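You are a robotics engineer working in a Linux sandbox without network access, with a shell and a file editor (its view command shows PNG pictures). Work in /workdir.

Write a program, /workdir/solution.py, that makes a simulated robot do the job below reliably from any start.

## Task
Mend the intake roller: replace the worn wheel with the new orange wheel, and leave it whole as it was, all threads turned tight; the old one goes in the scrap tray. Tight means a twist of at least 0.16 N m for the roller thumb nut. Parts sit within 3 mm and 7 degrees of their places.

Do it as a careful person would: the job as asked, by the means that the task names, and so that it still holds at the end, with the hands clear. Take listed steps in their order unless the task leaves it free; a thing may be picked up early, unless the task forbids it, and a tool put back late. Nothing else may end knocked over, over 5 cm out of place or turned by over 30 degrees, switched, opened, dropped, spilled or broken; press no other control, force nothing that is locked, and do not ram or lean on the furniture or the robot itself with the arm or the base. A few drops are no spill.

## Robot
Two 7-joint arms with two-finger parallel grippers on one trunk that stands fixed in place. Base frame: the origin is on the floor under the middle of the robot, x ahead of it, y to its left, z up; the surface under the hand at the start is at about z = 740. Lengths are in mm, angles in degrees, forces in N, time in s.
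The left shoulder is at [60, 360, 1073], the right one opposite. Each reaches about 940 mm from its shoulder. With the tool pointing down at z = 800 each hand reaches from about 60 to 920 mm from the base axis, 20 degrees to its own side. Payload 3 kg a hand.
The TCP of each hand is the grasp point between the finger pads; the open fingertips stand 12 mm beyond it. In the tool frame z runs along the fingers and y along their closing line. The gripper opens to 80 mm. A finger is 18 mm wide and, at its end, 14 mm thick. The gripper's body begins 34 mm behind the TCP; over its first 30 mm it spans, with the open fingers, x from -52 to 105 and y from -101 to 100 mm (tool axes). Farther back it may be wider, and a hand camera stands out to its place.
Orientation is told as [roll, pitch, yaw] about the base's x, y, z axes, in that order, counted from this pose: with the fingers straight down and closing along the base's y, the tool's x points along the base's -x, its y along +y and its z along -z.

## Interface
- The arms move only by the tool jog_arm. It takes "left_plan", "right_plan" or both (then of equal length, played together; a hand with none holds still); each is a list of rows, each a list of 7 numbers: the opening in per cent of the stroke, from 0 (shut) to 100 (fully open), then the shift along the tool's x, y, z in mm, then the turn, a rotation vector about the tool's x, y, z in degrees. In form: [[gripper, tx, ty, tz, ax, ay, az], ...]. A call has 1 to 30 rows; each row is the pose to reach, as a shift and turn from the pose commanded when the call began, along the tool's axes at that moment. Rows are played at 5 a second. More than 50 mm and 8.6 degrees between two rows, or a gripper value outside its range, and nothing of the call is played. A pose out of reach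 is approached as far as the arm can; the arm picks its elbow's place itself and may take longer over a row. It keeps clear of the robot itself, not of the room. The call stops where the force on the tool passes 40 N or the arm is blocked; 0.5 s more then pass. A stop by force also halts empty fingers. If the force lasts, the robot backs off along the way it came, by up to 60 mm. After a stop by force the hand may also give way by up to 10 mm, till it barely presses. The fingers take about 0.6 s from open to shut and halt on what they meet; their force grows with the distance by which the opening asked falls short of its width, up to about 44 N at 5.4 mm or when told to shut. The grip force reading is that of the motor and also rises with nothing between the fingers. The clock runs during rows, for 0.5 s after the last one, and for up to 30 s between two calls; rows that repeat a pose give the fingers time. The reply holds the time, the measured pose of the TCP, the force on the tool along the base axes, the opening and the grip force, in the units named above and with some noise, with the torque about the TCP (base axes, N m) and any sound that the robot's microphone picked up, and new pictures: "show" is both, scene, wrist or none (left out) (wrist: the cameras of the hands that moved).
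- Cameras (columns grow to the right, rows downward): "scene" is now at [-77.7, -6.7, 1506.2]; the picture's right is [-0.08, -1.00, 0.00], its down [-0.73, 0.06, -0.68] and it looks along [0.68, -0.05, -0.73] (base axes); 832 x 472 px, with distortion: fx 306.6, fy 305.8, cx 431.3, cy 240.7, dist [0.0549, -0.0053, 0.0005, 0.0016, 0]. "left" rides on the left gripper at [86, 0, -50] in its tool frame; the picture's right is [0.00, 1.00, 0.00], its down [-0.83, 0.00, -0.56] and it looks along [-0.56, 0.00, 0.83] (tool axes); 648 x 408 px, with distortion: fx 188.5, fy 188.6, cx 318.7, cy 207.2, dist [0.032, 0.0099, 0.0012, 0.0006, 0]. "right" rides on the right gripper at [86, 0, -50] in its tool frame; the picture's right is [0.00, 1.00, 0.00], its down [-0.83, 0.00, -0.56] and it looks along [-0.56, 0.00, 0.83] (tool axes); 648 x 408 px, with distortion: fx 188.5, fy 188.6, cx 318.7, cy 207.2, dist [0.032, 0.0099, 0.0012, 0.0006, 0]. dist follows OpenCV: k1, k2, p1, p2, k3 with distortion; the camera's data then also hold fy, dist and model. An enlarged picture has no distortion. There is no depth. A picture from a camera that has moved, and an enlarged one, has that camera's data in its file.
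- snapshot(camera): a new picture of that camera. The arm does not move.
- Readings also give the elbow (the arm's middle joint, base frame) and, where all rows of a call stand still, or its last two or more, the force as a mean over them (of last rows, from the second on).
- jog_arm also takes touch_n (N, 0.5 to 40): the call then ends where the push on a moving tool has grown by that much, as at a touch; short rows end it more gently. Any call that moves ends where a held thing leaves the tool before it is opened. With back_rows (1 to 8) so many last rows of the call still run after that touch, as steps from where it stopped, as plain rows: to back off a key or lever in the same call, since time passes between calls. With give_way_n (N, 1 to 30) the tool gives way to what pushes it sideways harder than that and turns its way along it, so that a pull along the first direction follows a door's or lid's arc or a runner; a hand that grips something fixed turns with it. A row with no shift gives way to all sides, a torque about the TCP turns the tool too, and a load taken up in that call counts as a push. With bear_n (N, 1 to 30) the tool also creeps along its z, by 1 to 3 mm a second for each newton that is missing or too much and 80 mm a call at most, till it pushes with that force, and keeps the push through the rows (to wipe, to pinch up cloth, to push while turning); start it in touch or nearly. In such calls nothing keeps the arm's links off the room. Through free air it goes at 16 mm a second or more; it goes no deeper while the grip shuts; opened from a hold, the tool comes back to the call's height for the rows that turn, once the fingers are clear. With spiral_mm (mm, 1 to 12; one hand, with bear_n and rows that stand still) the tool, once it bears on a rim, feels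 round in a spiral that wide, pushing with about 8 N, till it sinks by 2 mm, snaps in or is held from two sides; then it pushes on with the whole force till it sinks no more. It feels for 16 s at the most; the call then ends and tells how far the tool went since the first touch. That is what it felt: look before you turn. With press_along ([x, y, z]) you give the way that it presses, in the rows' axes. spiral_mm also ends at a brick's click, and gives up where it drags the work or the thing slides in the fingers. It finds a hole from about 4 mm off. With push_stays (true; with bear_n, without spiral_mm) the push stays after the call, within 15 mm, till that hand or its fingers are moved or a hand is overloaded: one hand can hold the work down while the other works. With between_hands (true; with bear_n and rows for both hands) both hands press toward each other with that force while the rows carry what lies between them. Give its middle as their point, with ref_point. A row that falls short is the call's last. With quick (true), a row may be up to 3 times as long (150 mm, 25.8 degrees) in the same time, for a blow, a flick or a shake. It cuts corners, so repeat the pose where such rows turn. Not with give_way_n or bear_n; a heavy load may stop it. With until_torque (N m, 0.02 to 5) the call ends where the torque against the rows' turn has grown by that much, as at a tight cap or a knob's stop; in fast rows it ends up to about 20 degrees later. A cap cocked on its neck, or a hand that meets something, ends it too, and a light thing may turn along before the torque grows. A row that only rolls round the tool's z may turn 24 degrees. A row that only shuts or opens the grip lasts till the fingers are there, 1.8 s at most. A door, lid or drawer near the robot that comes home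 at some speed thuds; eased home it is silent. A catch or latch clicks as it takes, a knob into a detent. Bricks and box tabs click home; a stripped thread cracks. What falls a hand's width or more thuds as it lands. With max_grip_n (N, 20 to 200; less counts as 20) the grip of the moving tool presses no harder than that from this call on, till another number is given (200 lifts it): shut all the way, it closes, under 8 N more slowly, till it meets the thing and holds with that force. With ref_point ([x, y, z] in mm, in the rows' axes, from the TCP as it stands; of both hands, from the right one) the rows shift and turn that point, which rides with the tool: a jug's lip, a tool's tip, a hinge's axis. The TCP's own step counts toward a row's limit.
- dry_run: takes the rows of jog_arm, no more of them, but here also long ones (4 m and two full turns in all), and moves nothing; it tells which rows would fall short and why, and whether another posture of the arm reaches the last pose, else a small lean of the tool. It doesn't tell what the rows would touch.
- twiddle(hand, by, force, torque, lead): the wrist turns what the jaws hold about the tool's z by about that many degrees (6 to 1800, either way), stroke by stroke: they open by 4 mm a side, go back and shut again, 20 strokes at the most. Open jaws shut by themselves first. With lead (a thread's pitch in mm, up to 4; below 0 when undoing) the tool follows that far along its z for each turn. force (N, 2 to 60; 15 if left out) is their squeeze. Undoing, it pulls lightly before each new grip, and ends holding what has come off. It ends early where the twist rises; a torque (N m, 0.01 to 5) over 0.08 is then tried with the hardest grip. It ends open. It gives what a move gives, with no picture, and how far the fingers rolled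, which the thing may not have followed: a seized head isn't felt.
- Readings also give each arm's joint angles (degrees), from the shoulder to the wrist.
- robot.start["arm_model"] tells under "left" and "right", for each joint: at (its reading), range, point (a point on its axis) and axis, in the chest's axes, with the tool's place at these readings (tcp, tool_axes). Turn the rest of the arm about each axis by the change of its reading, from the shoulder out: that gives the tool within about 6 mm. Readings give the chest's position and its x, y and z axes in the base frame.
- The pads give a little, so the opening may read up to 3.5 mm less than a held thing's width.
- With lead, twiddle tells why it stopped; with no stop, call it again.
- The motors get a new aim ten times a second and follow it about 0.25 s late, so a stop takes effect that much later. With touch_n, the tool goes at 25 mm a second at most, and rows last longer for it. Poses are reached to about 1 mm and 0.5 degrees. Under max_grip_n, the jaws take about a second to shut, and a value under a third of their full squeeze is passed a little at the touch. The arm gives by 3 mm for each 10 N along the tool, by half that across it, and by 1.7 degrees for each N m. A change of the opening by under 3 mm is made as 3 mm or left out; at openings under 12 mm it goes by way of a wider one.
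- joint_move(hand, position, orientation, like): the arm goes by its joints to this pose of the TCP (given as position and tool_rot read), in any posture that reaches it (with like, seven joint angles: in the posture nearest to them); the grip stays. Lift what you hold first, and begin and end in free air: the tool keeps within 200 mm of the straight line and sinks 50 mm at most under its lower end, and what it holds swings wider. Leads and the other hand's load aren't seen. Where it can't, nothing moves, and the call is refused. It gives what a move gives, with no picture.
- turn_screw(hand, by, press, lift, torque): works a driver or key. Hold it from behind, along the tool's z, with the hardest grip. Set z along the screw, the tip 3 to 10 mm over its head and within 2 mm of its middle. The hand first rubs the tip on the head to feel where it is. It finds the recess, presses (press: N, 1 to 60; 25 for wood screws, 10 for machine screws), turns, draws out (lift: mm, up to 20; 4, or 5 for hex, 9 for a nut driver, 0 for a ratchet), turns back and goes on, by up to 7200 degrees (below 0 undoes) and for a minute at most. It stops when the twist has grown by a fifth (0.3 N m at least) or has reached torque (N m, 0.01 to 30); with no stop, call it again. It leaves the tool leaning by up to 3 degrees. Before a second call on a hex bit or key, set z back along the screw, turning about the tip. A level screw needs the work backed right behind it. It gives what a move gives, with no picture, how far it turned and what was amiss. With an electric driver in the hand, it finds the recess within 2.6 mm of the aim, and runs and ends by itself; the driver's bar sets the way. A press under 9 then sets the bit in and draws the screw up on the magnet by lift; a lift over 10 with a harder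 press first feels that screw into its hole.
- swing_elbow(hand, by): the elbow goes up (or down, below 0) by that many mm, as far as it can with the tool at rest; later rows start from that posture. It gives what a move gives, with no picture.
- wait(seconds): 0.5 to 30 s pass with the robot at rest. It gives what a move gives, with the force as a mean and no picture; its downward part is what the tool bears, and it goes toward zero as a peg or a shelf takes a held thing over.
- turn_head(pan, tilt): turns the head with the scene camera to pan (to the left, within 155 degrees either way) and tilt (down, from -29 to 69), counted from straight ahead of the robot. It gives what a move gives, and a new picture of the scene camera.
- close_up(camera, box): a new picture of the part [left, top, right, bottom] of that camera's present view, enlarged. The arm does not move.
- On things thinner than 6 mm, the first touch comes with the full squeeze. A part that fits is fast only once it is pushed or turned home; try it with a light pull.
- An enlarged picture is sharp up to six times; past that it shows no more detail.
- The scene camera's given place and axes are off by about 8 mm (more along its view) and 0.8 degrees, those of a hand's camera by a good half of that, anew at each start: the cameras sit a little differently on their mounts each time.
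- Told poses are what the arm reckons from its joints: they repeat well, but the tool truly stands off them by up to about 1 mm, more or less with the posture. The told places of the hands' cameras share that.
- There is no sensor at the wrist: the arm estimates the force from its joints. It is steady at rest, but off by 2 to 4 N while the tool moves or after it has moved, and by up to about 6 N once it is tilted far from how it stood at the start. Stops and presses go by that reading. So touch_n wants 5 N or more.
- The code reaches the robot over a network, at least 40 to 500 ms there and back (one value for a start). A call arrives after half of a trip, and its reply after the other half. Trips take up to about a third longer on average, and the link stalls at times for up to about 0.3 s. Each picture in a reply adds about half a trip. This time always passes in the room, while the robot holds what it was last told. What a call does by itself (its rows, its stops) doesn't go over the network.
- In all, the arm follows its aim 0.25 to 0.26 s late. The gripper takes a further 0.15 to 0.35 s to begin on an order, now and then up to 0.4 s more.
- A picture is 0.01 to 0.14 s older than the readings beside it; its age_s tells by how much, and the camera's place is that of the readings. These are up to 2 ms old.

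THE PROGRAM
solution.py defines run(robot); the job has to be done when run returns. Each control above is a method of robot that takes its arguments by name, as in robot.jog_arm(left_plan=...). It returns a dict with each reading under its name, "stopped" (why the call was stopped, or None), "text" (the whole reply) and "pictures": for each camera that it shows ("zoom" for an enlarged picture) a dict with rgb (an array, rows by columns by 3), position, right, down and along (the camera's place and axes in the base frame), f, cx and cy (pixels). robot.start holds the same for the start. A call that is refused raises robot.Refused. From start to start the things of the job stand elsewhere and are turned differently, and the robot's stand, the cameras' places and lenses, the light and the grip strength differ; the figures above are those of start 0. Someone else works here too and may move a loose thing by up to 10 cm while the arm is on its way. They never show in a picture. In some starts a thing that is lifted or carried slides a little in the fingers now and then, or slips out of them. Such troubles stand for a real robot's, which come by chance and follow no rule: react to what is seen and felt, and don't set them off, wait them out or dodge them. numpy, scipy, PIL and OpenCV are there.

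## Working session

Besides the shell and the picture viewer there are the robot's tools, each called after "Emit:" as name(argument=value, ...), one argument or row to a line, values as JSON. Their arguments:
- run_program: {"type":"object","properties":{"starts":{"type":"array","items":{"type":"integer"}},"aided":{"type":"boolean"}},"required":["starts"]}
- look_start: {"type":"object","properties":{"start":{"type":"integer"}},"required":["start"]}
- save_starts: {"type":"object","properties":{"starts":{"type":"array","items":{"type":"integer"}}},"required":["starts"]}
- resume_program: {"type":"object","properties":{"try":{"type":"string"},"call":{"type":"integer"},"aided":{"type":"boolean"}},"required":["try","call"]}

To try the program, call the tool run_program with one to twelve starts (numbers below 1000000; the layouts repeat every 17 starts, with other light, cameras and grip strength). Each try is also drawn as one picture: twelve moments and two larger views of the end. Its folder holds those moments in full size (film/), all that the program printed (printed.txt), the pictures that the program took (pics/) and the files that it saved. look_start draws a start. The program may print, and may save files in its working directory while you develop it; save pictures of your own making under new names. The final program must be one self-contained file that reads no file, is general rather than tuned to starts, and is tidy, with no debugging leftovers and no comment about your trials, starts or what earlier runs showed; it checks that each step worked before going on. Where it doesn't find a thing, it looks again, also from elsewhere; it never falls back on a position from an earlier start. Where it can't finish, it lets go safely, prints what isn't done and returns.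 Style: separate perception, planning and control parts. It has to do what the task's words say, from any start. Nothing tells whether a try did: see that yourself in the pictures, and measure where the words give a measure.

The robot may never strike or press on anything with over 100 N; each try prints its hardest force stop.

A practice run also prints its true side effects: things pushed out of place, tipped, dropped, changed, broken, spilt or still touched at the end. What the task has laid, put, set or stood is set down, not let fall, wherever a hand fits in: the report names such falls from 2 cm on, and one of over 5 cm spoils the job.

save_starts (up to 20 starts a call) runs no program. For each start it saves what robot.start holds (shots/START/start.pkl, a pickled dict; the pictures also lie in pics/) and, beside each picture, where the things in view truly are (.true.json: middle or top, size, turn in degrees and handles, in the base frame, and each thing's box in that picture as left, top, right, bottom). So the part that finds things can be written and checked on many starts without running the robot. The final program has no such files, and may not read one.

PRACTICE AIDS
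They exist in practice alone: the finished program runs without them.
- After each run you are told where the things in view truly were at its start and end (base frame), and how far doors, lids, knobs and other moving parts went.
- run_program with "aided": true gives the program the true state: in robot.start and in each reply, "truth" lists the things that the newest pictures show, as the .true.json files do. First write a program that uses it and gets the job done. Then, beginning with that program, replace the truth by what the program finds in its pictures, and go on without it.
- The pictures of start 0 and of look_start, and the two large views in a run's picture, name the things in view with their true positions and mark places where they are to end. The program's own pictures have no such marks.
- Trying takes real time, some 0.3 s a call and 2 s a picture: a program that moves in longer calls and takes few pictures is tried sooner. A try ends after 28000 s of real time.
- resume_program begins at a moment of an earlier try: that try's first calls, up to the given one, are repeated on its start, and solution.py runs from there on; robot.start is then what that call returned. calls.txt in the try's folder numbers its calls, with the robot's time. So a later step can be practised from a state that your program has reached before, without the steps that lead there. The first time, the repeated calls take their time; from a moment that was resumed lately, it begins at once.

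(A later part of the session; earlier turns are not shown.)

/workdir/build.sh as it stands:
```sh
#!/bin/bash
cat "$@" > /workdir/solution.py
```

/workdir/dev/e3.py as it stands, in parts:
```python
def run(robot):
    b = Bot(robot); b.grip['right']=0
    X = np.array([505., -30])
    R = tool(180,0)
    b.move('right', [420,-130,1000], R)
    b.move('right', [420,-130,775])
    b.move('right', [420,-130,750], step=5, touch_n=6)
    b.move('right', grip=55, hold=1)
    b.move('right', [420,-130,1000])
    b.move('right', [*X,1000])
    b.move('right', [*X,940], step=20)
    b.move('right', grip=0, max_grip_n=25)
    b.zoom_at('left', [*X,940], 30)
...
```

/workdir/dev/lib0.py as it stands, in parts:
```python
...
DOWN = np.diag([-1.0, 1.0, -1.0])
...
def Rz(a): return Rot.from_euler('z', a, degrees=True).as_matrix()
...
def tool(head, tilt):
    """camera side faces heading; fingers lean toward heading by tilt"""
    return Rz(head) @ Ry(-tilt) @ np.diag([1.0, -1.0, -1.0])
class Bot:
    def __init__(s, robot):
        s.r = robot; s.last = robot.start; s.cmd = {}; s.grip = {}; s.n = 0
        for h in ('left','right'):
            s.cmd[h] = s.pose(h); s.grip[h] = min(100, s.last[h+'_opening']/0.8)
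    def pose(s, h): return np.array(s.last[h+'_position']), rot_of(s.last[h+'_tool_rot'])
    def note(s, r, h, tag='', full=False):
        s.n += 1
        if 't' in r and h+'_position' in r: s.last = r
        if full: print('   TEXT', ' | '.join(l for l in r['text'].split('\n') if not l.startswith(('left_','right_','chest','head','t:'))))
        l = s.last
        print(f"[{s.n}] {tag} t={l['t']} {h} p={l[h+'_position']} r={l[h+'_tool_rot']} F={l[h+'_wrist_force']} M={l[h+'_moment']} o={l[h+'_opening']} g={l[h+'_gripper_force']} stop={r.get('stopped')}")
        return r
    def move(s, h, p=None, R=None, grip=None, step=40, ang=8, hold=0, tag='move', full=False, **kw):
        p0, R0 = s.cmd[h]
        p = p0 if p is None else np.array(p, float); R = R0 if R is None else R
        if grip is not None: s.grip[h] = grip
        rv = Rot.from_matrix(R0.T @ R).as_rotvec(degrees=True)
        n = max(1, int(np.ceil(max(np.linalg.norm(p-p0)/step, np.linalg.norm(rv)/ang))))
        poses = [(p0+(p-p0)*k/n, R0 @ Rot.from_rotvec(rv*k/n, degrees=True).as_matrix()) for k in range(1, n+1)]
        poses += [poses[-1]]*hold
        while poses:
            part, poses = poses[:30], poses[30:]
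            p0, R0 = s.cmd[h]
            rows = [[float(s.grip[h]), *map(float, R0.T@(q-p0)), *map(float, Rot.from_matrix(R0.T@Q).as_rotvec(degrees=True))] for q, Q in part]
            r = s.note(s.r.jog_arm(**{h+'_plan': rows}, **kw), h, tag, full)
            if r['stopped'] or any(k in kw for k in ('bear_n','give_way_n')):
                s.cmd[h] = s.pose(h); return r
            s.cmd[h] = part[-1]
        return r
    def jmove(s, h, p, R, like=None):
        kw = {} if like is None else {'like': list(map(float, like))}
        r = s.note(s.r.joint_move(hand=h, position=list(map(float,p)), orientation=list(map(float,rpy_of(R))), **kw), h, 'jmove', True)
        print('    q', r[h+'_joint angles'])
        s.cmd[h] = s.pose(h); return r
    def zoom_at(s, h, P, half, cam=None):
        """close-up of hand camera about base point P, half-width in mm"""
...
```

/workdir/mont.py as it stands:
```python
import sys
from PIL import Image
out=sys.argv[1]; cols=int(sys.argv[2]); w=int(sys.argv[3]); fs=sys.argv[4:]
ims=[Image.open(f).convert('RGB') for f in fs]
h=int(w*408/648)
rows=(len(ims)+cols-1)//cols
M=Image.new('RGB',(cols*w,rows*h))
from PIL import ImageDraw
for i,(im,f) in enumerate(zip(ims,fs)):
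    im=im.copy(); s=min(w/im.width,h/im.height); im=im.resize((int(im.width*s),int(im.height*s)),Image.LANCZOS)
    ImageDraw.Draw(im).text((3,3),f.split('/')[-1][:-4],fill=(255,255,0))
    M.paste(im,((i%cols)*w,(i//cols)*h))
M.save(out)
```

Emit:
resume_program(
  try="005_start0",
  call=12,
  aided=true,
)

```text
start 0: the program ran to its end; ended at 289 s after 37 calls; force stops 0; side effects: none; picture: runs/006_start0/film.png
truly, at the start (base frame, mm): roller pulley middle [505.0, -30.0, 787.0], turned -90.0 degrees; green wheel middle [505.0, -30.0, 826.0], turned -90.0 degrees; orange wheel middle [581.0, -73.0, 746.0], turned -171.0 degrees; roller spacer middle [505.0, -30.0, 882.0], turned -90.0 degrees; green wheel middle [505.0, -30.0, 901.0], turned -90.0 degrees; roller spacer middle [505.0, -30.0, 920.0], turned -90.0 degrees; roller bearing middle [505.0, -30.0, 937.0], turned -90.0 degrees; roller thumb nut middle [505.0, -30.0, 950.0], turned -90.0 degrees; worn wheel middle [505.0, -30.0, 864.0], turned -90.0 degrees; rol scrap top [583.0, 95.0, 744.0], turned -88.0 degrees; relay middle [559.0, -360.0, 765.0], turned 0.0 degrees; orange breaker middle [503.0, -360.0, 764.0], turned 0.0 degrees; orange breaker middle [463.0, -360.0, 764.0], turned 0.0 degrees; green breaker middle [423.0, -360.0, 764.0], turned 0.0 degrees; breaker holder middle [455.0, -360.0, 749.0], turned 0.0 degrees; power hub leaflet middle [744.0, -560.0, 873.0], turned -90.0 degrees
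truly, at the end (base frame, mm): roller pulley middle [505.0, -30.0, 787.0], turned -90.0 degrees; green wheel middle [505.0, -30.0, 826.0], turned -90.0 degrees; roller spacer middle [505.0, -30.0, 845.0], turned -90.0 degrees; orange wheel middle [581.0, -73.0, 746.0], turned -171.0 degrees; roller spacer middle [505.0, -30.0, 882.0], turned -90.0 degrees; green wheel middle [505.0, -30.0, 901.0], turned -90.0 degrees; roller spacer middle [505.0, -30.0, 920.0], turned -90.0 degrees; roller bearing middle [505.0, -30.0, 937.0], turned -90.0 degrees; roller thumb nut middle [459.0, -75.0, 747.0], turned 44.0 degrees; worn wheel middle [505.0, -30.0, 863.0], turned -90.0 degrees; scrap tray middle [583.0, 95.0, 754.0], turned -88.0 degrees; roller leaflet middle [837.0, -11.0, 873.0], turned -79.0 degrees; fuse pack middle [505.0, 275.0, 749.0], turned -4.0 degrees; orange breaker middle [503.0, -360.0, 764.0], turned 0.0 degrees; orange breaker middle [463.0, -360.0, 764.0], turned 0.0 degrees; shim tin middle [395.0, 275.0, 749.0], turned -102.0 degrees
truly, parts that move: green spares carton right back ear turns from 90 (shut) to 0 (open) degrees: 0 at the start, 0 to 0 on the way, 0 at the end; green spares carton right side turns from 90 (shut) to 0 (open) degrees: 0 at the start, 0 to 0 on the way, 0 at the end; green spares carton right lid wing turns from 90 (shut) to 0 (open) degrees: 0 at the start, 0 to 0 on the way, 0 at the end
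 cx and cy of its own
[23] move t=270.4 right p=[339.5, -136.8, 1171.7] r=[-0.2, 0.8, -67.6] F=[1.3, -0.6, 0.1] M=[0.12, 0.05, -0.05] o=0.0 g=33.7 stop=None
[24] move t=272.3 right p=[336.2, -134.2, 957.1] r=[-0.6, 0.7, -67.6] F=[0.6, -1.8, 0.0] M=[0.15, -0.06, 0.07] o=0.0 g=33.6 stop=None
[25] move t=274.3 right p=[335.8, -134.2, 922.6] r=[-0.5, 0.8, -67.6] F=[0.6, -0.2, 1.1] M=[0.07, 0.04, 0.19] o=0.0 g=34.4 stop=None
[26] move t=275.9 right p=[335.8, -134.2, 921.8] r=[-0.5, 0.8, -67.6] F=[0.5, 0.2, 0.6] M=[0.02, 0.03, 0.16] o=44.2 g=0.1 stop=None
[27] move t=277.1 right p=[336.9, -134.8, 1023.1] r=[-0.4, 0.9, -67.7] F=[0.9, 0.1, -0.8] M=[-0.01, -0.04, -0.09] o=44.2 g=0.1 stop=None
[28] zoom [311, 148, 428, 221] 5.60 times; it has an f, cx and cy of its own
[29] move t=279.4 right p=[284.8, -161.1, 1272.4] r=[-0.4, 0.9, -67.6] F=[1.3, 0.0, -0.3] M=[0.11, 0.05, 0.1] o=44.2 g=0.0 stop=None
[30] move t=280.6 left p=[504.3, 49.8, 900.2] r=[30.6, 90.0, 120.5] F=[-1.2, 1.7, -1.8] M=[-0.15, 0.07, 0.25] o=80.0 g=0.0 stop=None
[31] move t=282.1 left p=[504.4, -29.2, 900.1] r=[13.6, 89.9, 103.5] F=[-0.1, 2.3, -2.0] M=[-0.38, 0.07, -0.01] o=80.0 g=0.0 stop=None
[32] zoom [146, 162, 487, 376] 1.96 times; it has an f, cx and cy of its own
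[33] move t=284.7 left p=[504.5, -29.7, 900.5] r=[1.9, 89.8, 91.8] F=[-0.6, 1.6, -1.5] M=[-0.31, 0.1, 0.09] o=49.8 g=25.7 stop=None
[34] move t=286.3 left p=[504.4, -29.6, 920.5] r=[4.2, 89.8, 94.1] F=[0.0, 2.0, -3.6] M=[-0.35, 0.02, -0.28] o=49.8 g=25.6 stop=None
   TRUTH green wheel [505.0, -30.0, 826.0] y-90.0 t0; roller spacer [505.0, -30.0, 845.0] y-90.0 t0; orange wheel [581.0, -73.0, 746.0] y-171.0 t0; roller spacer [505.0, -30.0, 882.0] y-90.0 t0; green wheel [505.0, -30.0, 921.0] y-90.0 t0; roller spacer [505.0, -30.0, 940.0] y-90.0 t0; roller bearing [505.0, -30.0, 957.0] y-90.0 t0; roller thumb nut [459.0, -75.0, 747.0] y44.0 t0; worn wheel [505.0, -30.0, 864.0] y-90.0 t0
[36] move t=288.3 left p=[504.4, -29.6, 920.4] r=[3.8, 89.8, 93.7] F=[-0.4, 2.2, -3.2] M=[-0.33, 0.01, -0.27] o=79.8 g=0.0 stop=None
   TRUTH green wheel [505.0, -30.0, 826.0] y-90.0 t0; roller spacer [505.0, -30.0, 845.0] y-90.0 t0; orange wheel [581.0, -73.0, 746.0] y-171.0 t0; roller spacer [505.0, -30.0, 882.0] y-90.0 t0; green wheel [505.0, -30.0, 901.0] y-90.0 t0; roller spacer [505.0, -30.0, 920.0] y-90.0 t0; roller bearing [505.0, -30.0, 937.0] y-90.0 t0; roller thumb nut [459.0, -75.0, 747.0] y44.0 t0; worn wheel [505.0, -30.0, 863.0] y-90.0 t0
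```

```bash
cd /workdir; d=$(ls -d runs/* | tail -1); echo $d; head -22 $d/printed.txt | cut -c1-200; ls $d/pics/*.png; python3 mont.py view/m.png 3 540 $d/pics/*_zoom.png
```

```text
runs/006_start0
[1] move t=234.4 right p=[462.9, -77.4, 1001.5] r=[0.0, 0.2, -65.6] F=[0.8, -0.5, -0.2] M=[0.1, -0.03, 0.0] o=24.5 g=42.5 stop=None
[2] move t=235.4 right p=[460.6, -76.5, 936.3] r=[0.1, 0.1, -66.2] F=[1.3, -0.6, -1.6] M=[0.01, -0.02, 0.08] o=24.5 g=42.4 stop=None
[3] move t=237.2 right p=[459.9, -76.0, 911.5] r=[0.1, 0.1, -66.2] F=[0.5, -0.1, -0.7] M=[-0.03, 0.08, 0.05] o=24.5 g=42.2 stop=None
[4] move t=238.6 right p=[459.9, -76.1, 911.6] r=[0.1, 0.1, -66.2] F=[0.5, 0.1, -0.2] M=[-0.05, 0.07, 0.05] o=44.5 g=0.1 stop=None
[5] move t=240.8 right p=[459.7, -77.0, 1161.3] r=[0.0, 0.1, -66.1] F=[0.5, -0.2, -0.4] M=[0.14, 0.12, 0.14] o=44.5 g=0.1 stop=None
[6] move t=241.8 right p=[493.7, -87.4, 1160.4] r=[-0.2, 0.4, -66.5] F=[0.5, -0.7, -0.9] M=[0.05, 0.05, 0.13] o=44.5 g=0.0 stop=None
[7] move t=243.2 right p=[491.9, -88.5, 1101.8] r=[-0.2, 0.9, -67.6] F=[0.1, -0.9, -0.7] M=[0.38, -0.05, -0.12] o=44.5 g=0.1 stop=None
[8] move t=245.8 right p=[491.9, -88.3, 1101.8] r=[-0.2, 1.0, -67.6] F=[-0.2, -0.7, -0.5] M=[0.35, -0.08, -0.11] o=0.0 g=26.2 stop=None
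[9] zoom [279, 128, 357, 177] 8.32 times; it has an f, cx and cy of its own
[10] move t=248.7 right p=[493.0, -87.7, 1151.1] r=[0.0, 0.4, -66.6] F=[0.5, -0.8, -0.6] M=[0.28, 0.04, 0.09] o=0.0 g=26.4 stop=None
[11] zoom [279, 124, 357, 173] 8.32 times; it has an f, cx and cy of its own
[12] zoom [320, 100, 371, 132] 12.78 times; it has an f, cx and cy of its own
[13] move t=250.7 right p=[313.6, -73.7, 1161.7] r=[0.2, 0.2, -66.8] F=[1.4, -0.1, -0.7] M=[0.1, 0.09, -0.04] o=0.0 g=26.3 stop=None
[14] move t=252.6 right p=[311.7, -72.0, 937.3] r=[-0.1, 0.2, -66.7] F=[1.1, -0.5, -0.3] M=[0.27, 0.02, -0.06] o=0.0 g=25.8 stop=None
[15] move t=254.4 right p=[311.4, -72.1, 906.8] r=[-0.1, 0.3, -66.7] F=[1.7, -0.3, 0.0] M=[0.14, 0.09, 0.0] o=0.0 g=26.1 stop=None
[16] move t=256.0 right p=[311.4, -72.1, 906.9] r=[0.0, 0.3, -66.7] F=[1.8, -0.3, 0.1] M=[0.14, 0.1, 0.01] o=44.5 g=0.1 stop=None
[17] move t=258.1 right p=[313.2, -73.2, 1161.9] r=[0.0, 0.4, -66.7] F=[1.2, 0.5, -0.4] M=[0.11, 0.0, -0.02] o=44.5 g=0.0 stop=None
[18] move t=260.6 right p=[493.8, -87.0, 1161.1] r=[-0.2, 0.4, -66.6] F=[0.6, -1.4, -1.2] M=[0.31, -0.03, 0.02] o=44.5 g=0.1 stop=None
[19] move t=262.0 right p=[491.7, -88.1, 1099.5] r=[-0.4, 0.8, -67.6] F=[0.3, -1.1, -0.3] M=[0.2, -0.09, 0.12] o=44.5 g=0.0 stop=None
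[20] move t=265.4 right p=[491.0, -88.2, 1100.5] r=[-0.4, 0.8, -67.6] F=[0.1, -0.6, -0.1] M=[0.1, -0.12, 0.09] o=0.0 g=34.2 stop=None
[21] move t=268.6 right p=[492.5, -89.2, 1160.6] r=[-0.4, 0.8, -67.6] F=[0.2, -0.1, -0.1] M=[0.12, -0.06, -0.07] o=0.0 g=33.4 stop=None
[22] zoom [268, 128, 368, 192] 6.45 times; it has an f, cx and cy of its own
runs/006_start0/pics/027_zoom.png
runs/006_start0/pics/029_zoom.png
runs/006_start0/pics/030_zoom.png
runs/006_start0/pics/041_zoom.png
runs/006_start0/pics/048_zoom.png
runs/006_start0/pics/052_zoom.png
runs/006_start0/pics/056_left.png
runs/006_start0/pics/058_left.png
```

```bash
cd /workdir; python3 - <<'E'
s=open('dev/lib0.py').read()
s=s.replace("""        if full: print('   TEXT', ' | '.join(l for l in r['text'].split('\\n') if not l.startswith(('left_','right_','chest','head','t:'))))
""","""        x = ' | '.join(l for l in r['text'].split('\\n') if not l.startswith(('left_','right_','chest','head','t:')))
        if x: print('   TEXT', x)
""")
s=s.replace("""stop={r.get('stopped')}")""","""q={[int(v) for v in l[h+'_joint angles']]}")""")
s=s.replace("""            s.cmd[h] = part[-1]
""","""            s.cmd[h] = part[-1]
            if np.linalg.norm(s.pose(h)[0]-part[-1][0]) > 6:
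                print('   SHORT', part[-1][0]); s.cmd[h] = s.pose(h); raise SystemExit
""").replace("raise SystemExit","raise Short()")
s=s.replace("class Bot:","class Short(Exception): pass\nclass Bot:")
s+='''
def run(robot):
    try: go(robot)
    except Short: pass
'''
open('dev/lib0.py','w').write(s)
E
cat > dev/e4.py <<'E'
def go(robot):
    b = Bot(robot); b.grip['right']=0
    print(robot.start['text'])
    p0,R0=b.pose('right'); R = tool(180,0)
    print(robot.dry_run(right_plan=[[0,*map(float,R0.T@(np.array([420,-130,1000])-p0)),*map(float,Rot.from_matrix(R0.T@R).as_rotvec(degrees=True))]])['text'])
    b.move('right', [420,-130,1000], R)
E
./build.sh dev/lib0.py dev/e4.py
```

```text
(no output)
```

Emit:
resume_program(
  try="005_start0",
  call=12,
  aided=true,
)

```text
start 0: the program ran to its end; ended at 235 s after 2 calls; force stops 0; side effects: rol nut is still touched; picture: runs/007_start0/film.png
truly, at the start (base frame, mm): roller pulley middle [505.0, -30.0, 787.0], turned -90.0 degrees; green wheel middle [505.0, -30.0, 826.0], turned -90.0 degrees; orange wheel middle [581.0, -73.0, 746.0], turned -171.0 degrees; roller spacer middle [505.0, -30.0, 882.0], turned -90.0 degrees; green wheel middle [505.0, -30.0, 901.0], turned -90.0 degrees; roller spacer middle [505.0, -30.0, 920.0], turned -90.0 degrees; roller bearing middle [505.0, -30.0, 937.0], turned -90.0 degrees; roller thumb nut middle [505.0, -30.0, 950.0], turned -90.0 degrees; worn wheel middle [505.0, -30.0, 864.0], turned -90.0 degrees; rol scrap top [583.0, 95.0, 744.0], turned -88.0 degrees; relay middle [559.0, -360.0, 765.0], turned 0.0 degrees; orange breaker middle [503.0, -360.0, 764.0], turned 0.0 degrees; orange breaker middle [463.0, -360.0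, 764.0], turned 0.0 degrees; green breaker middle [423.0, -360.0, 764.0], turned 0.0 degrees; breaker holder middle [455.0, -360.0, 749.0], turned 0.0 degrees; power hub leaflet middle [744.0, -560.0, 873.0], turned -90.0 degrees
truly, at the end (base frame, mm): roller pulley middle [505.0, -30.0, 787.0], turned -90.0 degrees; roller spacer middle [505.0, -30.0, 807.0], turned -90.0 degrees; green wheel middle [505.0, -30.0, 826.0], turned -90.0 degrees; roller spacer middle [505.0, -30.0, 845.0], turned -90.0 degrees; orange wheel middle [581.0, -73.0, 746.0], turned -171.0 degrees; roller spacer middle [505.0, -30.0, 882.0], turned -90.0 degrees; green wheel middle [505.0, -30.0, 901.0], turned -90.0 degrees; roller spacer middle [505.0, -30.0, 920.0], turned -90.0 degrees; roller bearing middle [505.0, -30.0, 937.0], turned -90.0 degrees; roller thumb nut middle [463.0, -78.0, 992.0], turned 43.0 degrees; worn wheel middle [505.0, -30.0, 864.0], turned -90.0 degrees; rol scrap top [583.0, 95.0, 744.0], turned -88.0 degrees; scrap tray middle [583.0, 95.0, 754.0], turned -88.0 degrees; fuse pack middle [505.0, 275.0, 749.0], turned -4.0 degrees; shim tin middle [395.0, 275.0, 749.0], turned -102.0 degrees; green spares carton right back ear middle [533.0, 357.0, 741.0], turned to 0.0 degrees (shut 90.0, open 0.0)
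truly, parts that move: green spares carton right back ear turns from 90 (shut) to 0 (open) degrees: 0 at the start, 0 to 0 on the way, 0 at the end
t: 231.2
left_position: [505.2, 149.8, 929.7]
left_tool_rot: [12.2, 89.9, 102.2]
left_wrist_force: [0.0, 0.9, -2.1]
left_moment: [-0.32, 0.09, 0.03]
left_opening: 80.0
left_gripper_force: 0.1
left_joint angles: [-63.2, 46.3, 64.7, 138.2, 66.5, 54.5, 28.2]
left_elbow: [241.0, 552.2, 1265.8]
right_position: [504.3, -29.7, 1001.9]
right_tool_rot: [-0.4, 0.7, -126.4]
right_wrist_force: [0.8, 0.3, -1.8]
right_moment: [0.04, 0.0, 0.02]
right_opening: 24.5
right_gripper_force: 42.7
right_joint angles: [-1.2, 6.5, 38.3, 123.0, -4.5, 51.4, -193.9]
right_elbow: [160.9, -311.0, 1379.9]
right joints allow a turn about the tool's z of: [310.0, -10.0]
chest position: [0.1, 0.2, 1073.0]
chest axes: [[1.0, 0.0, -0.0001], [0.0, 1.0, 0.0], [0.0001, 0.0, 1.0]]
head pan, tilt: [-4.4, 47.3]
right hand would fall short: row 1 (row 1: joint 2, 7 at its end (1 is at the shoulder); short by 67.0 mm and 66.0 degrees; another posture of the arm reaches the last pose)
   TEXT right hand out of reach, approached as far as the arm can: row 9 (row 9: joint 2, 7 at its end (1 is at the shoulder); short by 10.0 mm and 10.0 degrees) | right joints allow a turn about the tool's z of: [330.0, 0.0]
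[1] move t=234.5 right p=[462.7, -77.8, 1001.4] r=[0.1, 0.2, -65.7] F=[1.0, 0.0, -0.4] M=[0.07, 0.0, 0.02] o=24.5 g=42.5 q=[-41, 98, 111, 127, -83, 111, -208]
   SHORT [ 420. -130. 1000.]
```

```bash
cd /workdir; d=$(ls -d runs/* | tail -1); echo $d; head -22 $d/printed.txt | cut -c1-400
```

```text
runs/007_start0
t: 231.2
left_position: [505.2, 149.8, 929.7]
left_tool_rot: [12.2, 89.9, 102.2]
left_wrist_force: [0.0, 0.9, -2.1]
left_moment: [-0.32, 0.09, 0.03]
left_opening: 80.0
left_gripper_force: 0.1
left_joint angles: [-63.2, 46.3, 64.7, 138.2, 66.5, 54.5, 28.2]
left_elbow: [241.0, 552.2, 1265.8]
right_position: [504.3, -29.7, 1001.9]
right_tool_rot: [-0.4, 0.7, -126.4]
right_wrist_force: [0.8, 0.3, -1.8]
right_moment: [0.04, 0.0, 0.02]
right_opening: 24.5
right_gripper_force: 42.7
right_joint angles: [-1.2, 6.5, 38.3, 123.0, -4.5, 51.4, -193.9]
right_elbow: [160.9, -311.0, 1379.9]
right joints allow a turn about the tool's z of: [310.0, -10.0]
chest position: [0.1, 0.2, 1073.0]
chest axes: [[1.0, 0.0, -0.0001], [0.0, 1.0, 0.0], [0.0001, 0.0, 1.0]]
head pan, tilt: [-4.4, 47.3]
right hand would fall short: row 1 (row 1: joint 2, 7 at its end (1 is at the shoulder); short by 67.0 mm and 66.0 degrees; another posture of the arm reaches the last pose)
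```

```bash
cd /workdir; cat > dev/e5.py <<'E'
def go(robot):
    b = Bot(robot)
    b.move('right', [450,-150,1100], DOWN, grip=70)
    b.move('left', [450,300,1200], DOWN)
    b.jmove('left', [450, 230, 1050], tool(-90, 124))
    pics=[]
    def shot(P,half):
        z=b.zoom_at('left', P, half); pics.append((z,b.pose('right')))
    shot([450,-150,1165], 90); shot([450,-150,1250], 200)
    b.move('right', R=Rz(90)@DOWN)
    shot([450,-150,1165], 90); shot([450,-150,1250], 200); shot([450,-150,1115], 40)
    b.move('right', R=Rz(-90)@DOWN)
    b.move('right', R=Rz(-90)@DOWN)
    shot([450,-150,1165], 90)
    pickle.dump(pics,open('hand.pkl','wb'))
E
sed -i 's/b.move(.right., R=Rz(-90)@DOWN)\n    b.move/X/' dev/e5.py; python3 - <<'E'
s=open('/workdir/dev/e5.py').read()
s=s.replace("    b.move('right', R=Rz(-90)@DOWN)\n    b.move('right', R=Rz(-90)@DOWN)","    b.move('right', R=DOWN)\n    b.move('right', R=Rz(-70)@DOWN)")
open('/workdir/dev/e5.py','w').write(s)
E
./build.sh dev/lib0.py dev/e5.py
```

```text
(no output)
```

Emit:
run_program(
  starts=[0,3,5,9],
  aided=true,
)

```text
start 0: the program crashed; ended at 5 s after 3 calls; force stops 0; side effects: none; picture: runs/008_start0/film.png
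truly, at the start (base frame, mm): roller pulley middle [505.0, -30.0, 787.0], turned -90.0 degrees; green wheel middle [505.0, -30.0, 826.0], turned -90.0 degrees; orange wheel middle [581.0, -73.0, 746.0], turned -171.0 degrees; roller spacer middle [505.0, -30.0, 882.0], turned -90.0 degrees; green wheel middle [505.0, -30.0, 901.0], turned -90.0 degrees; roller spacer middle [505.0, -30.0, 920.0], turned -90.0 degrees; roller bearing middle [505.0, -30.0, 937.0], turned -90.0 degrees; roller thumb nut middle [505.0, -30.0, 950.0], turned -90.0 degrees; worn wheel middle [505.0, -30.0, 864.0], turned -90.0 degrees; rol scrap top [583.0, 95.0, 744.0], turned -88.0 degrees; relay middle [559.0, -360.0, 765.0], turned 0.0 degrees; orange breaker middle [503.0, -360.0, 764.0], turned 0.0 degrees; orange breaker middle [463.0, -360.0, 764.0], turned 0.0 degrees; green breaker middle [423.0, -360.0, 764.0], turned 0.0 degrees; breaker holder middle [455.0, -360.0, 749.0], turned 0.0 degrees; power hub leaflet middle [744.0, -560.0, 873.0], turned -90.0 degrees
truly, at the end (base frame, mm): roller pulley middle [505.0, -30.0, 787.0], turned -90.0 degrees; green wheel middle [505.0, -30.0, 826.0], turned -90.0 degrees; orange wheel middle [581.0, -73.0, 746.0], turned -171.0 degrees; green wheel middle [505.0, -30.0, 901.0], turned -90.0 degrees; roller spacer middle [505.0, -30.0, 920.0], turned -90.0 degrees; roller bearing middle [505.0, -30.0, 937.0], turned -90.0 degrees; roller thumb nut middle [505.0, -30.0, 950.0], turned -90.0 degrees; worn wheel middle [505.0, -30.0, 864.0], turned -90.0 degrees; rol scrap top [583.0, 95.0, 744.0], turned -88.0 degrees; orange breaker middle [463.0, -360.0, 764.0], turned 0.0 degrees; green breaker middle [423.0, -360.0, 764.0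], turned 0.0 degrees; orange breaker middle [503.0, -360.0, 764.0], turned 0.0 degrees; yellow breaker middle [383.0, -360.0, 764.0], turned 0.0 degrees; relay middle [559.0, -360.0, 765.0], turned 0.0 degrees; orange breaker middle [343.0, -360.0, 764.0], turned 0.0 degrees; breaker holder middle [455.0, -360.0, 749.0], turned 0.0 degrees
   TEXT right joints allow a turn about the tool's z of: [100.0, -240.0]
[1] move t=1.8 right p=[449.8, -150.6, 1100.3] r=[0.0, -0.1, -0.1] F=[1.5, -0.9, -0.2] M=[0.17, 0.0, 0.17] o=56.0 g=0.0 q=[14, -20, 13, 135, 4, 64, 24]
   TEXT left joints allow a turn about the tool's z of: [280.0, -170.0]
[2] move t=4.4 left p=[450.6, 299.1, 1200.6] r=[0.0, 0.0, 0.0] F=[1.1, 1.1, -0.7] M=[-0.24, 0.04, -0.12] o=80.0 g=0.0 q=[7, -29, 1, 129, 0, 80, 8]
Traceback (most recent call last):
  File "solution.py", line 70, in run
    try: go(robot)
         ~~^^^^^^^
  File "solution.py", line 76, in go
    b.jmove('left', [450, 230, 1050], tool(-90, 124))
    ~~~~~~~^^^^^^^^^^^^^^^^^^^^^^^^^^^^^^^^^^^^^^^^^^
  File "solution.py", line 52, in jmove
    r = s.note(s.r.joint_move(hand=h, position=list(map(float,p)), orientation=list(map(float,rpy_of(R))), **kw), h, 'jmove', True)
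               ~~~~~~~~~~~~~~^^^^^^^^^^^^^^^^^^^^^^^^^^^^^^^^^^^^^^^^^^^^^^^^^^^^^^^^^^^^^^^^^^^^^^^^^^^^^^^^^^^
Refused: it found no way there; nothing moved

start 3: the program crashed; ended at 4 s after 3 calls; force stops 0; side effects: none; picture: runs/008_start3/film.png
truly, at the start (base frame, mm): roller pulley middle [655.0, -130.0, 787.0], turned -90.0 degrees; roller spacer middle [655.0, -130.0, 807.0], turned -90.0 degrees; green wheel middle [655.0, -130.0, 826.0], turned -90.0 degrees; roller spacer middle [655.0, -130.0, 845.0], turned -90.0 degrees; orange wheel middle [679.0, -308.0, 746.0], turned -87.0 degrees; roller spacer middle [655.0, -130.0, 882.0], turned -90.0 degrees; green wheel middle [655.0, -130.0, 901.0], turned -90.0 degrees; roller spacer middle [655.0, -130.0, 920.0], turned -90.0 degrees; roller bearing middle [655.0, -130.0, 937.0], turned -90.0 degrees; roller thumb nut middle [655.0, -130.0, 950.0], turned -90.0 degrees; worn wheel middle [655.0, -130.0, 864.0], turned -90.0 degrees; rol scrap top [626.0, 61.0, 744.0], turned -97.0 degrees
truly, at the end (base frame, mm): roller pulley middle [655.0, -130.0, 787.0], turned -90.0 degrees; roller spacer middle [655.0, -130.0, 807.0], turned -90.0 degrees; green wheel middle [655.0, -130.0, 826.0], turned -90.0 degrees; roller spacer middle [655.0, -130.0, 845.0], turned -90.0 degrees; orange wheel middle [679.0, -308.0, 746.0], turned -87.0 degrees; roller spacer middle [655.0, -130.0, 882.0], turned -90.0 degrees; green wheel middle [655.0, -130.0, 901.0], turned -90.0 degrees; roller spacer middle [655.0, -130.0, 920.0], turned -90.0 degrees; roller bearing middle [655.0, -130.0, 937.0], turned -90.0 degrees; roller thumb nut middle [655.0, -130.0, 950.0], turned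 -90.0 degrees; worn wheel middle [655.0, -130.0, 864.0], turned -90.0 degrees; rol scrap top [626.0, 61.0, 744.0], turned -97.0 degrees; scrap tray middle [626.0, 61.0, 754.0], turned -97.0 degrees
   TEXT right joints allow a turn about the tool's z of: [140.0, -240.0]
[1] move t=1.8 right p=[449.9, -149.9, 1100.1] r=[-0.2, 0.0, 0.0] F=[0.2, -1.8, -1.7] M=[0.2, -0.02, 0.0] o=56.0 g=0.1 q=[7, -20, 19, 134, 7, 65, 22]
   TEXT left joints allow a turn about the tool's z of: [280.0, -170.0]
[2] move t=3.6 left p=[449.9, 299.8, 1200.0] r=[-0.1, 0.0, -0.1] F=[0.1, -0.4, 1.2] M=[0.06, -0.02, -0.04] o=80.0 g=0.0 q=[14, -30, -4, 129, -2, 80, 10]
Traceback (most recent call last):
  File "solution.py", line 70, in run
    try: go(robot)
         ~~^^^^^^^
  File "solution.py", line 76, in go
    b.jmove('left', [450, 230, 1050], tool(-90, 124))
    ~~~~~~~^^^^^^^^^^^^^^^^^^^^^^^^^^^^^^^^^^^^^^^^^^
  File "solution.py", line 52, in jmove
    r = s.note(s.r.joint_move(hand=h, position=list(map(float,p)), orientation=list(map(float,rpy_of(R))), **kw), h, 'jmove', True)
               ~~~~~~~~~~~~~~^^^^^^^^^^^^^^^^^^^^^^^^^^^^^^^^^^^^^^^^^^^^^^^^^^^^^^^^^^^^^^^^^^^^^^^^^^^^^^^^^^^
Refused: it found no way there; nothing moved

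start 5: the program crashed; ended at 4 s after 3 calls; force stops 0; side effects: none; picture: runs/008_start5/film.png
truly, at the start (base frame, mm): roller pulley middle [555.0, -80.0, 787.0], turned -90.0 degrees; green wheel middle [555.0, -80.0, 826.0], turned -90.0 degrees; orange wheel middle [519.0, -229.0, 746.0], turned -177.0 degrees; green wheel middle [555.0, -80.0, 901.0], turned -90.0 degrees; roller spacer middle [555.0, -80.0, 920.0], turned -90.0 degrees; roller bearing middle [555.0, -80.0, 937.0], turned -90.0 degrees; roller thumb nut middle [555.0, -80.0, 950.0], turned -90.0 degrees; worn wheel middle [555.0, -80.0, 864.0], turned -90.0 degrees; rol scrap top [673.0, -29.0, 744.0], turned -17.0 degrees; orange breaker middle [553.0, -410.0, 764.0], turned 0.0 degrees; orange breaker middle [513.0, -410.0, 764.0], turned 0.0 degrees; relay middle [609.0, -410.0, 765.0], turned 0.0 degrees; green breaker middle [473.0, -410.0, 764.0], turned 0.0 degrees; yellow breaker middle [433.0, -410.0, 764.0], turned 0.0 degrees; breaker holder middle [505.0, -410.0, 749.0], turned 0.0 degrees; orange breaker middle [393.0, -410.0, 764.0], turned 0.0 degrees
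truly, at the end (base frame, mm): roller pulley middle [555.0, -80.0, 787.0], turned -90.0 degrees; green wheel middle [555.0, -80.0, 826.0], turned -90.0 degrees; orange wheel middle [519.0, -229.0, 746.0], turned -177.0 degrees; roller spacer middle [555.0, -80.0, 882.0], turned -90.0 degrees; green wheel middle [555.0, -80.0, 901.0], turned -90.0 degrees; roller spacer middle [555.0, -80.0, 920.0], turned -90.0 degrees; roller bearing middle [555.0, -80.0, 937.0], turned -90.0 degrees; roller thumb nut middle [555.0, -80.0, 950.0], turned -90.0 degrees; worn wheel middle [555.0, -80.0, 864.0], turned -90.0 degrees; rol scrap top [673.0, -29.0, 744.0], turned -17.0 degrees; yellow breaker middle [433.0, -410.0, 764.0], turned 0.0 degrees; green breaker middle [473.0, -410.0, 764.0], turned 0.0 degrees; orange breaker middle [393.0, -410.0, 764.0], turned 0.0 degrees; orange breaker middle [513.0, -410.0, 764.0], turned 0.0 degrees; orange breaker middle [553.0, -410.0, 764.0], turned 0.0 degrees; scrap tray middle [673.0, -29.0, 754.0], turned -17.0 degrees
   TEXT right joints allow a turn about the tool's z of: [100.0, -240.0]
[1] move t=1.6 right p=[450.0, -149.6, 1099.5] r=[-0.1, -0.1, -0.1] F=[0.5, -0.6, 0.9] M=[0.06, -0.13, -0.04] o=56.0 g=0.0 q=[11, -20, 15, 135, 5, 64, 23]
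   TEXT left joints allow a turn about the tool's z of: [280.0, -170.0]
[2] move t=3.4 left p=[449.7, 300.2, 1199.5] r=[-0.2, -0.1, 0.0] F=[0.0, -2.8, 2.2] M=[0.4, -0.1, -0.04] o=80.0 g=0.0 q=[12, -30, -2, 129, -1, 80, 10]
Traceback (most recent call last):
  File "solution.py", line 70, in run
    try: go(robot)
         ~~^^^^^^^
  File "solution.py", line 76, in go
    b.jmove('left', [450, 230, 1050], tool(-90, 124))
    ~~~~~~~^^^^^^^^^^^^^^^^^^^^^^^^^^^^^^^^^^^^^^^^^^
  File "solution.py", line 52, in jmove
    r = s.note(s.r.joint_move(hand=h, position=list(map(float,p)), orientation=list(map(float,rpy_of(R))), **kw), h, 'jmove', True)
               ~~~~~~~~~~~~~~^^^^^^^^^^^^^^^^^^^^^^^^^^^^^^^^^^^^^^^^^^^^^^^^^^^^^^^^^^^^^^^^^^^^^^^^^^^^^^^^^^^
Refused: it found no way there; nothing moved

start 9: the program crashed; ended at 3 s after 3 calls; force stops 0; side effects: none; picture: runs/008_start9/film.png
truly, at the start (base frame, mm): roller pulley middle [755.0, 20.0, 787.0], turned -90.0 degrees; roller spacer middle [755.0, 20.0, 807.0], turned -90.0 degrees; green wheel middle [755.0, 20.0, 826.0], turned -90.0 degrees; roller spacer middle [755.0, 20.0, 845.0], turned -90.0 degrees; orange wheel middle [852.0, 39.0, 746.0], turned -89.0 degrees; roller spacer middle [755.0, 20.0, 882.0], turned -90.0 degrees; green wheel middle [755.0, 20.0, 901.0], turned -90.0 degrees; roller spacer middle [755.0, 20.0, 920.0], turned -90.0 degrees; roller bearing middle [755.0, 20.0, 937.0], turned -90.0 degrees; roller thumb nut middle [755.0, 20.0, 950.0], turned -90.0 degrees; worn wheel middle [755.0, 20.0, 864.0], turned -90.0 degrees; rol scrap top [775.0, 189.0, 744.0], turned -54.0 degrees; orange breaker middle [593.0, -310.0, 764.0], turned 0.0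 degrees; yellow breaker middle [633.0, -310.0, 764.0], turned 0.0 degrees; green breaker middle [673.0, -310.0, 764.0], turned 0.0 degrees; red terminal cap middle [615.0, -385.0, 750.0], turned -90.0 degrees
truly, at the end (base frame, mm): roller pulley middle [755.0, 20.0, 787.0], turned -90.0 degrees; roller spacer middle [755.0, 20.0, 807.0], turned -90.0 degrees; green wheel middle [755.0, 20.0, 826.0], turned -90.0 degrees; roller spacer middle [755.0, 20.0, 845.0], turned -90.0 degrees; orange wheel middle [852.0, 39.0, 746.0], turned -89.0 degrees; roller spacer middle [755.0, 20.0, 882.0], turned -90.0 degrees; green wheel middle [755.0, 20.0, 901.0], turned -90.0 degrees; roller spacer middle [755.0, 20.0, 920.0], turned -90.0 degrees; roller bearing middle [755.0, 20.0, 937.0], turned -90.0 degrees; roller thumb nut middle [755.0, 20.0, 950.0], turned -90.0 degrees; worn wheel middle [755.0, 20.0, 864.0], turned -90.0 degrees; rol scrap top [775.0, 189.0, 744.0], turned -54.0 degrees; orange breaker middle [593.0, -310.0, 764.0], turned 0.0 degrees; yellow breaker middle [633.0, -310.0, 764.0], turned 0.0 degrees; green breaker middle [673.0, -310.0, 764.0], turned 0.0 degrees
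   TEXT right joints allow a turn about the tool's z of: [100.0, -280.0]
[1] move t=1.2 right p=[449.9, -149.7, 1099.1] r=[-0.1, 0.0, 0.0] F=[0.2, 0.8, -1.6] M=[-0.06, 0.06, 0.01] o=55.9 g=0.0 q=[15, -19, 11, 135, 4, 64, 24]
   TEXT left joints allow a turn about the tool's z of: [280.0, -170.0]
[2] move t=2.5 left p=[450.2, 299.5, 1199.7] r=[-0.1, -0.1, -0.1] F=[-2.7, -1.2, -0.9] M=[0.06, -0.29, 0.02] o=79.9 g=0.1 q=[4, -29, 3, 129, 1, 80, 7]
Traceback (most recent call last):
  File "solution.py", line 70, in run
    try: go(robot)
         ~~^^^^^^^
  File "solution.py", line 76, in go
    b.jmove('left', [450, 230, 1050], tool(-90, 124))
    ~~~~~~~^^^^^^^^^^^^^^^^^^^^^^^^^^^^^^^^^^^^^^^^^^
  File "solution.py", line 52, in jmove
    r = s.note(s.r.joint_move(hand=h, position=list(map(float,p)), orientation=list(map(float,rpy_of(R))), **kw), h, 'jmove', True)
               ~~~~~~~~~~~~~~^^^^^^^^^^^^^^^^^^^^^^^^^^^^^^^^^^^^^^^^^^^^^^^^^^^^^^^^^^^^^^^^^^^^^^^^^^^^^^^^^^^
Refused: it found no way there; nothing moved
```

```bash
cd /workdir; ls -l --time-style=full-iso runs/ | tail -5; ls runs/008_start0
```

```text
drwxr-xr-x 3 agent agent 4096 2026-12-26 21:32:15.255123904 +0000 007_start0
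drwxr-xr-x 4 agent agent 4096 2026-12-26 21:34:10.919129433 +0000 008_start0
drwxr-xr-x 4 agent agent 4096 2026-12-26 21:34:10.139129396 +0000 008_start3
drwxr-xr-x 4 agent agent 4096 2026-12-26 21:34:08.427129314 +0000 008_start5
drwxr-xr-x 4 agent agent 4096 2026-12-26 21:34:08.231129305 +0000 008_start9
calls.txt
film
film.png
pics
printed.txt
solution.py
```

```bash
cd /workdir; cat > dev/cam0.py <<'E'
import json,numpy as np
from PIL import Image
def load(path):
    c=json.load(open(path+'.json')); c={k:(np.array(v) if isinstance(v,list) else v) for k,v in c.items()}
    c['rgb']=np.array(Image.open(path+'.png').convert('RGB')); return c
def ray(c,u,v):
    d=c['along']+c['right']*(u-c['cx'])/c['f']+c['down']*(v-c['cy'])/c.get('fy',c['f']); return d
def on_plane(c,u,v,ax,val):
    d=ray(c,u,v); return c['position']+d*(val-c['position'][ax])/d[ax]
E
python3 - <<'E'
import sys; sys.path.insert(0,'/workdir/dev')
from cam0 import *
c=load('/workdir/runs/004_start0/pics/007_zoom')
T=np.array([505.1,-29.9,1020.3])
def tl(u,v,y):
    p=on_plane(c,u,v,1,y)-T; return (round(-p[0],1),round(-p[2],1))
print('camera', [tl(u,v,-30+14) for u,v in [(487,98),(522,130),(489,172),(450,143)]])
print('stalk', [tl(u,v,-30+5) for u,v in [(378,60),(370,82),(463,130)]])
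for y in (-30,-10,10,30): print('box',y, [tl(u,v,y) for u,v in [(216,101),(221,180),(267,182),(266,102)]])
print('body', [tl(u,v,65) for u,v in [(268,200),(280,225),(345,225),(358,200),(266,20),(361,20)]])
print('finger', [tl(u,v,25) for u,v in [(296,228),(338,228),(303,305),(333,305)]])
print('flange', [tl(u,v,-30) for u,v in [(228,20),(405,20),(254,70),(377,70)]])
im=Image.open('/workdir/runs/004_start0/pics/001_zoom.png'); print(im.size)
E
python3 mont.py view/m.png 2 648 runs/004_start0/pics/001_zoom.png runs/004_start0/pics/010_zoom.png runs/006_start0/pics/052_zoom.png runs/006_start0/pics/056_left.png
```

```text
camera [(np.float64(82.4), np.float64(-76.7)), (np.float64(102.9), np.float64(-63.4)), (np.float64(89.4), np.float64(-44.8)), (np.float64(66.7), np.float64(-57.9))]
stalk [(np.float64(28.0), np.float64(-92.4)), (np.float64(24.5), np.float64(-83.7)), (np.float64(74.7), np.float64(-63.4))]
box -30 [(np.float64(-55.3), np.float64(-76.4)), (np.float64(-57.2), np.float64(-40.4)), (np.float64(-31.3), np.float64(-39.3)), (np.float64(-29.2), np.float64(-75.9))]
box -10 [(np.float64(-51.6), np.float64(-75.7)), (np.float64(-53.5), np.float64(-42.1)), (np.float64(-29.2), np.float64(-41.0)), (np.float64(-27.2), np.float64(-75.3))]
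box 10 [(np.float64(-47.9), np.float64(-75.1)), (np.float64(-49.7), np.float64(-43.7)), (np.float64(-27.1), np.float64(-42.8)), (np.float64(-25.2), np.float64(-74.6))]
box 30 [(np.float64(-44.3), np.float64(-74.4)), (np.float64(-45.9), np.float64(-45.3)), (np.float64(-25.0), np.float64(-44.5)), (np.float64(-23.2), np.float64(-74.0))]
body [(np.float64(-21.3), np.float64(-41.2)), (np.float64(-17.1), np.float64(-32.0)), (np.float64(9.6), np.float64(-31.9)), (np.float64(14.7), np.float64(-41.0)), (np.float64(-18.1), np.float64(-95.1)), (np.float64(13.8), np.float64(-95.0))]
finger [(np.float64(-12.8), np.float64(-24.3)), (np.float64(7.8), np.float64(-24.2)), (np.float64(-10.5), np.float64(13.4)), (np.float64(5.5), np.float64(13.5))]
flange [(np.float64(-45.2), np.float64(-108.1)), (np.float64(40.7), np.float64(-107.8)), (np.float64(-34.3), np.float64(-89.1)), (np.float64(28.2), np.float64(-88.9))]
(832, 474)
```

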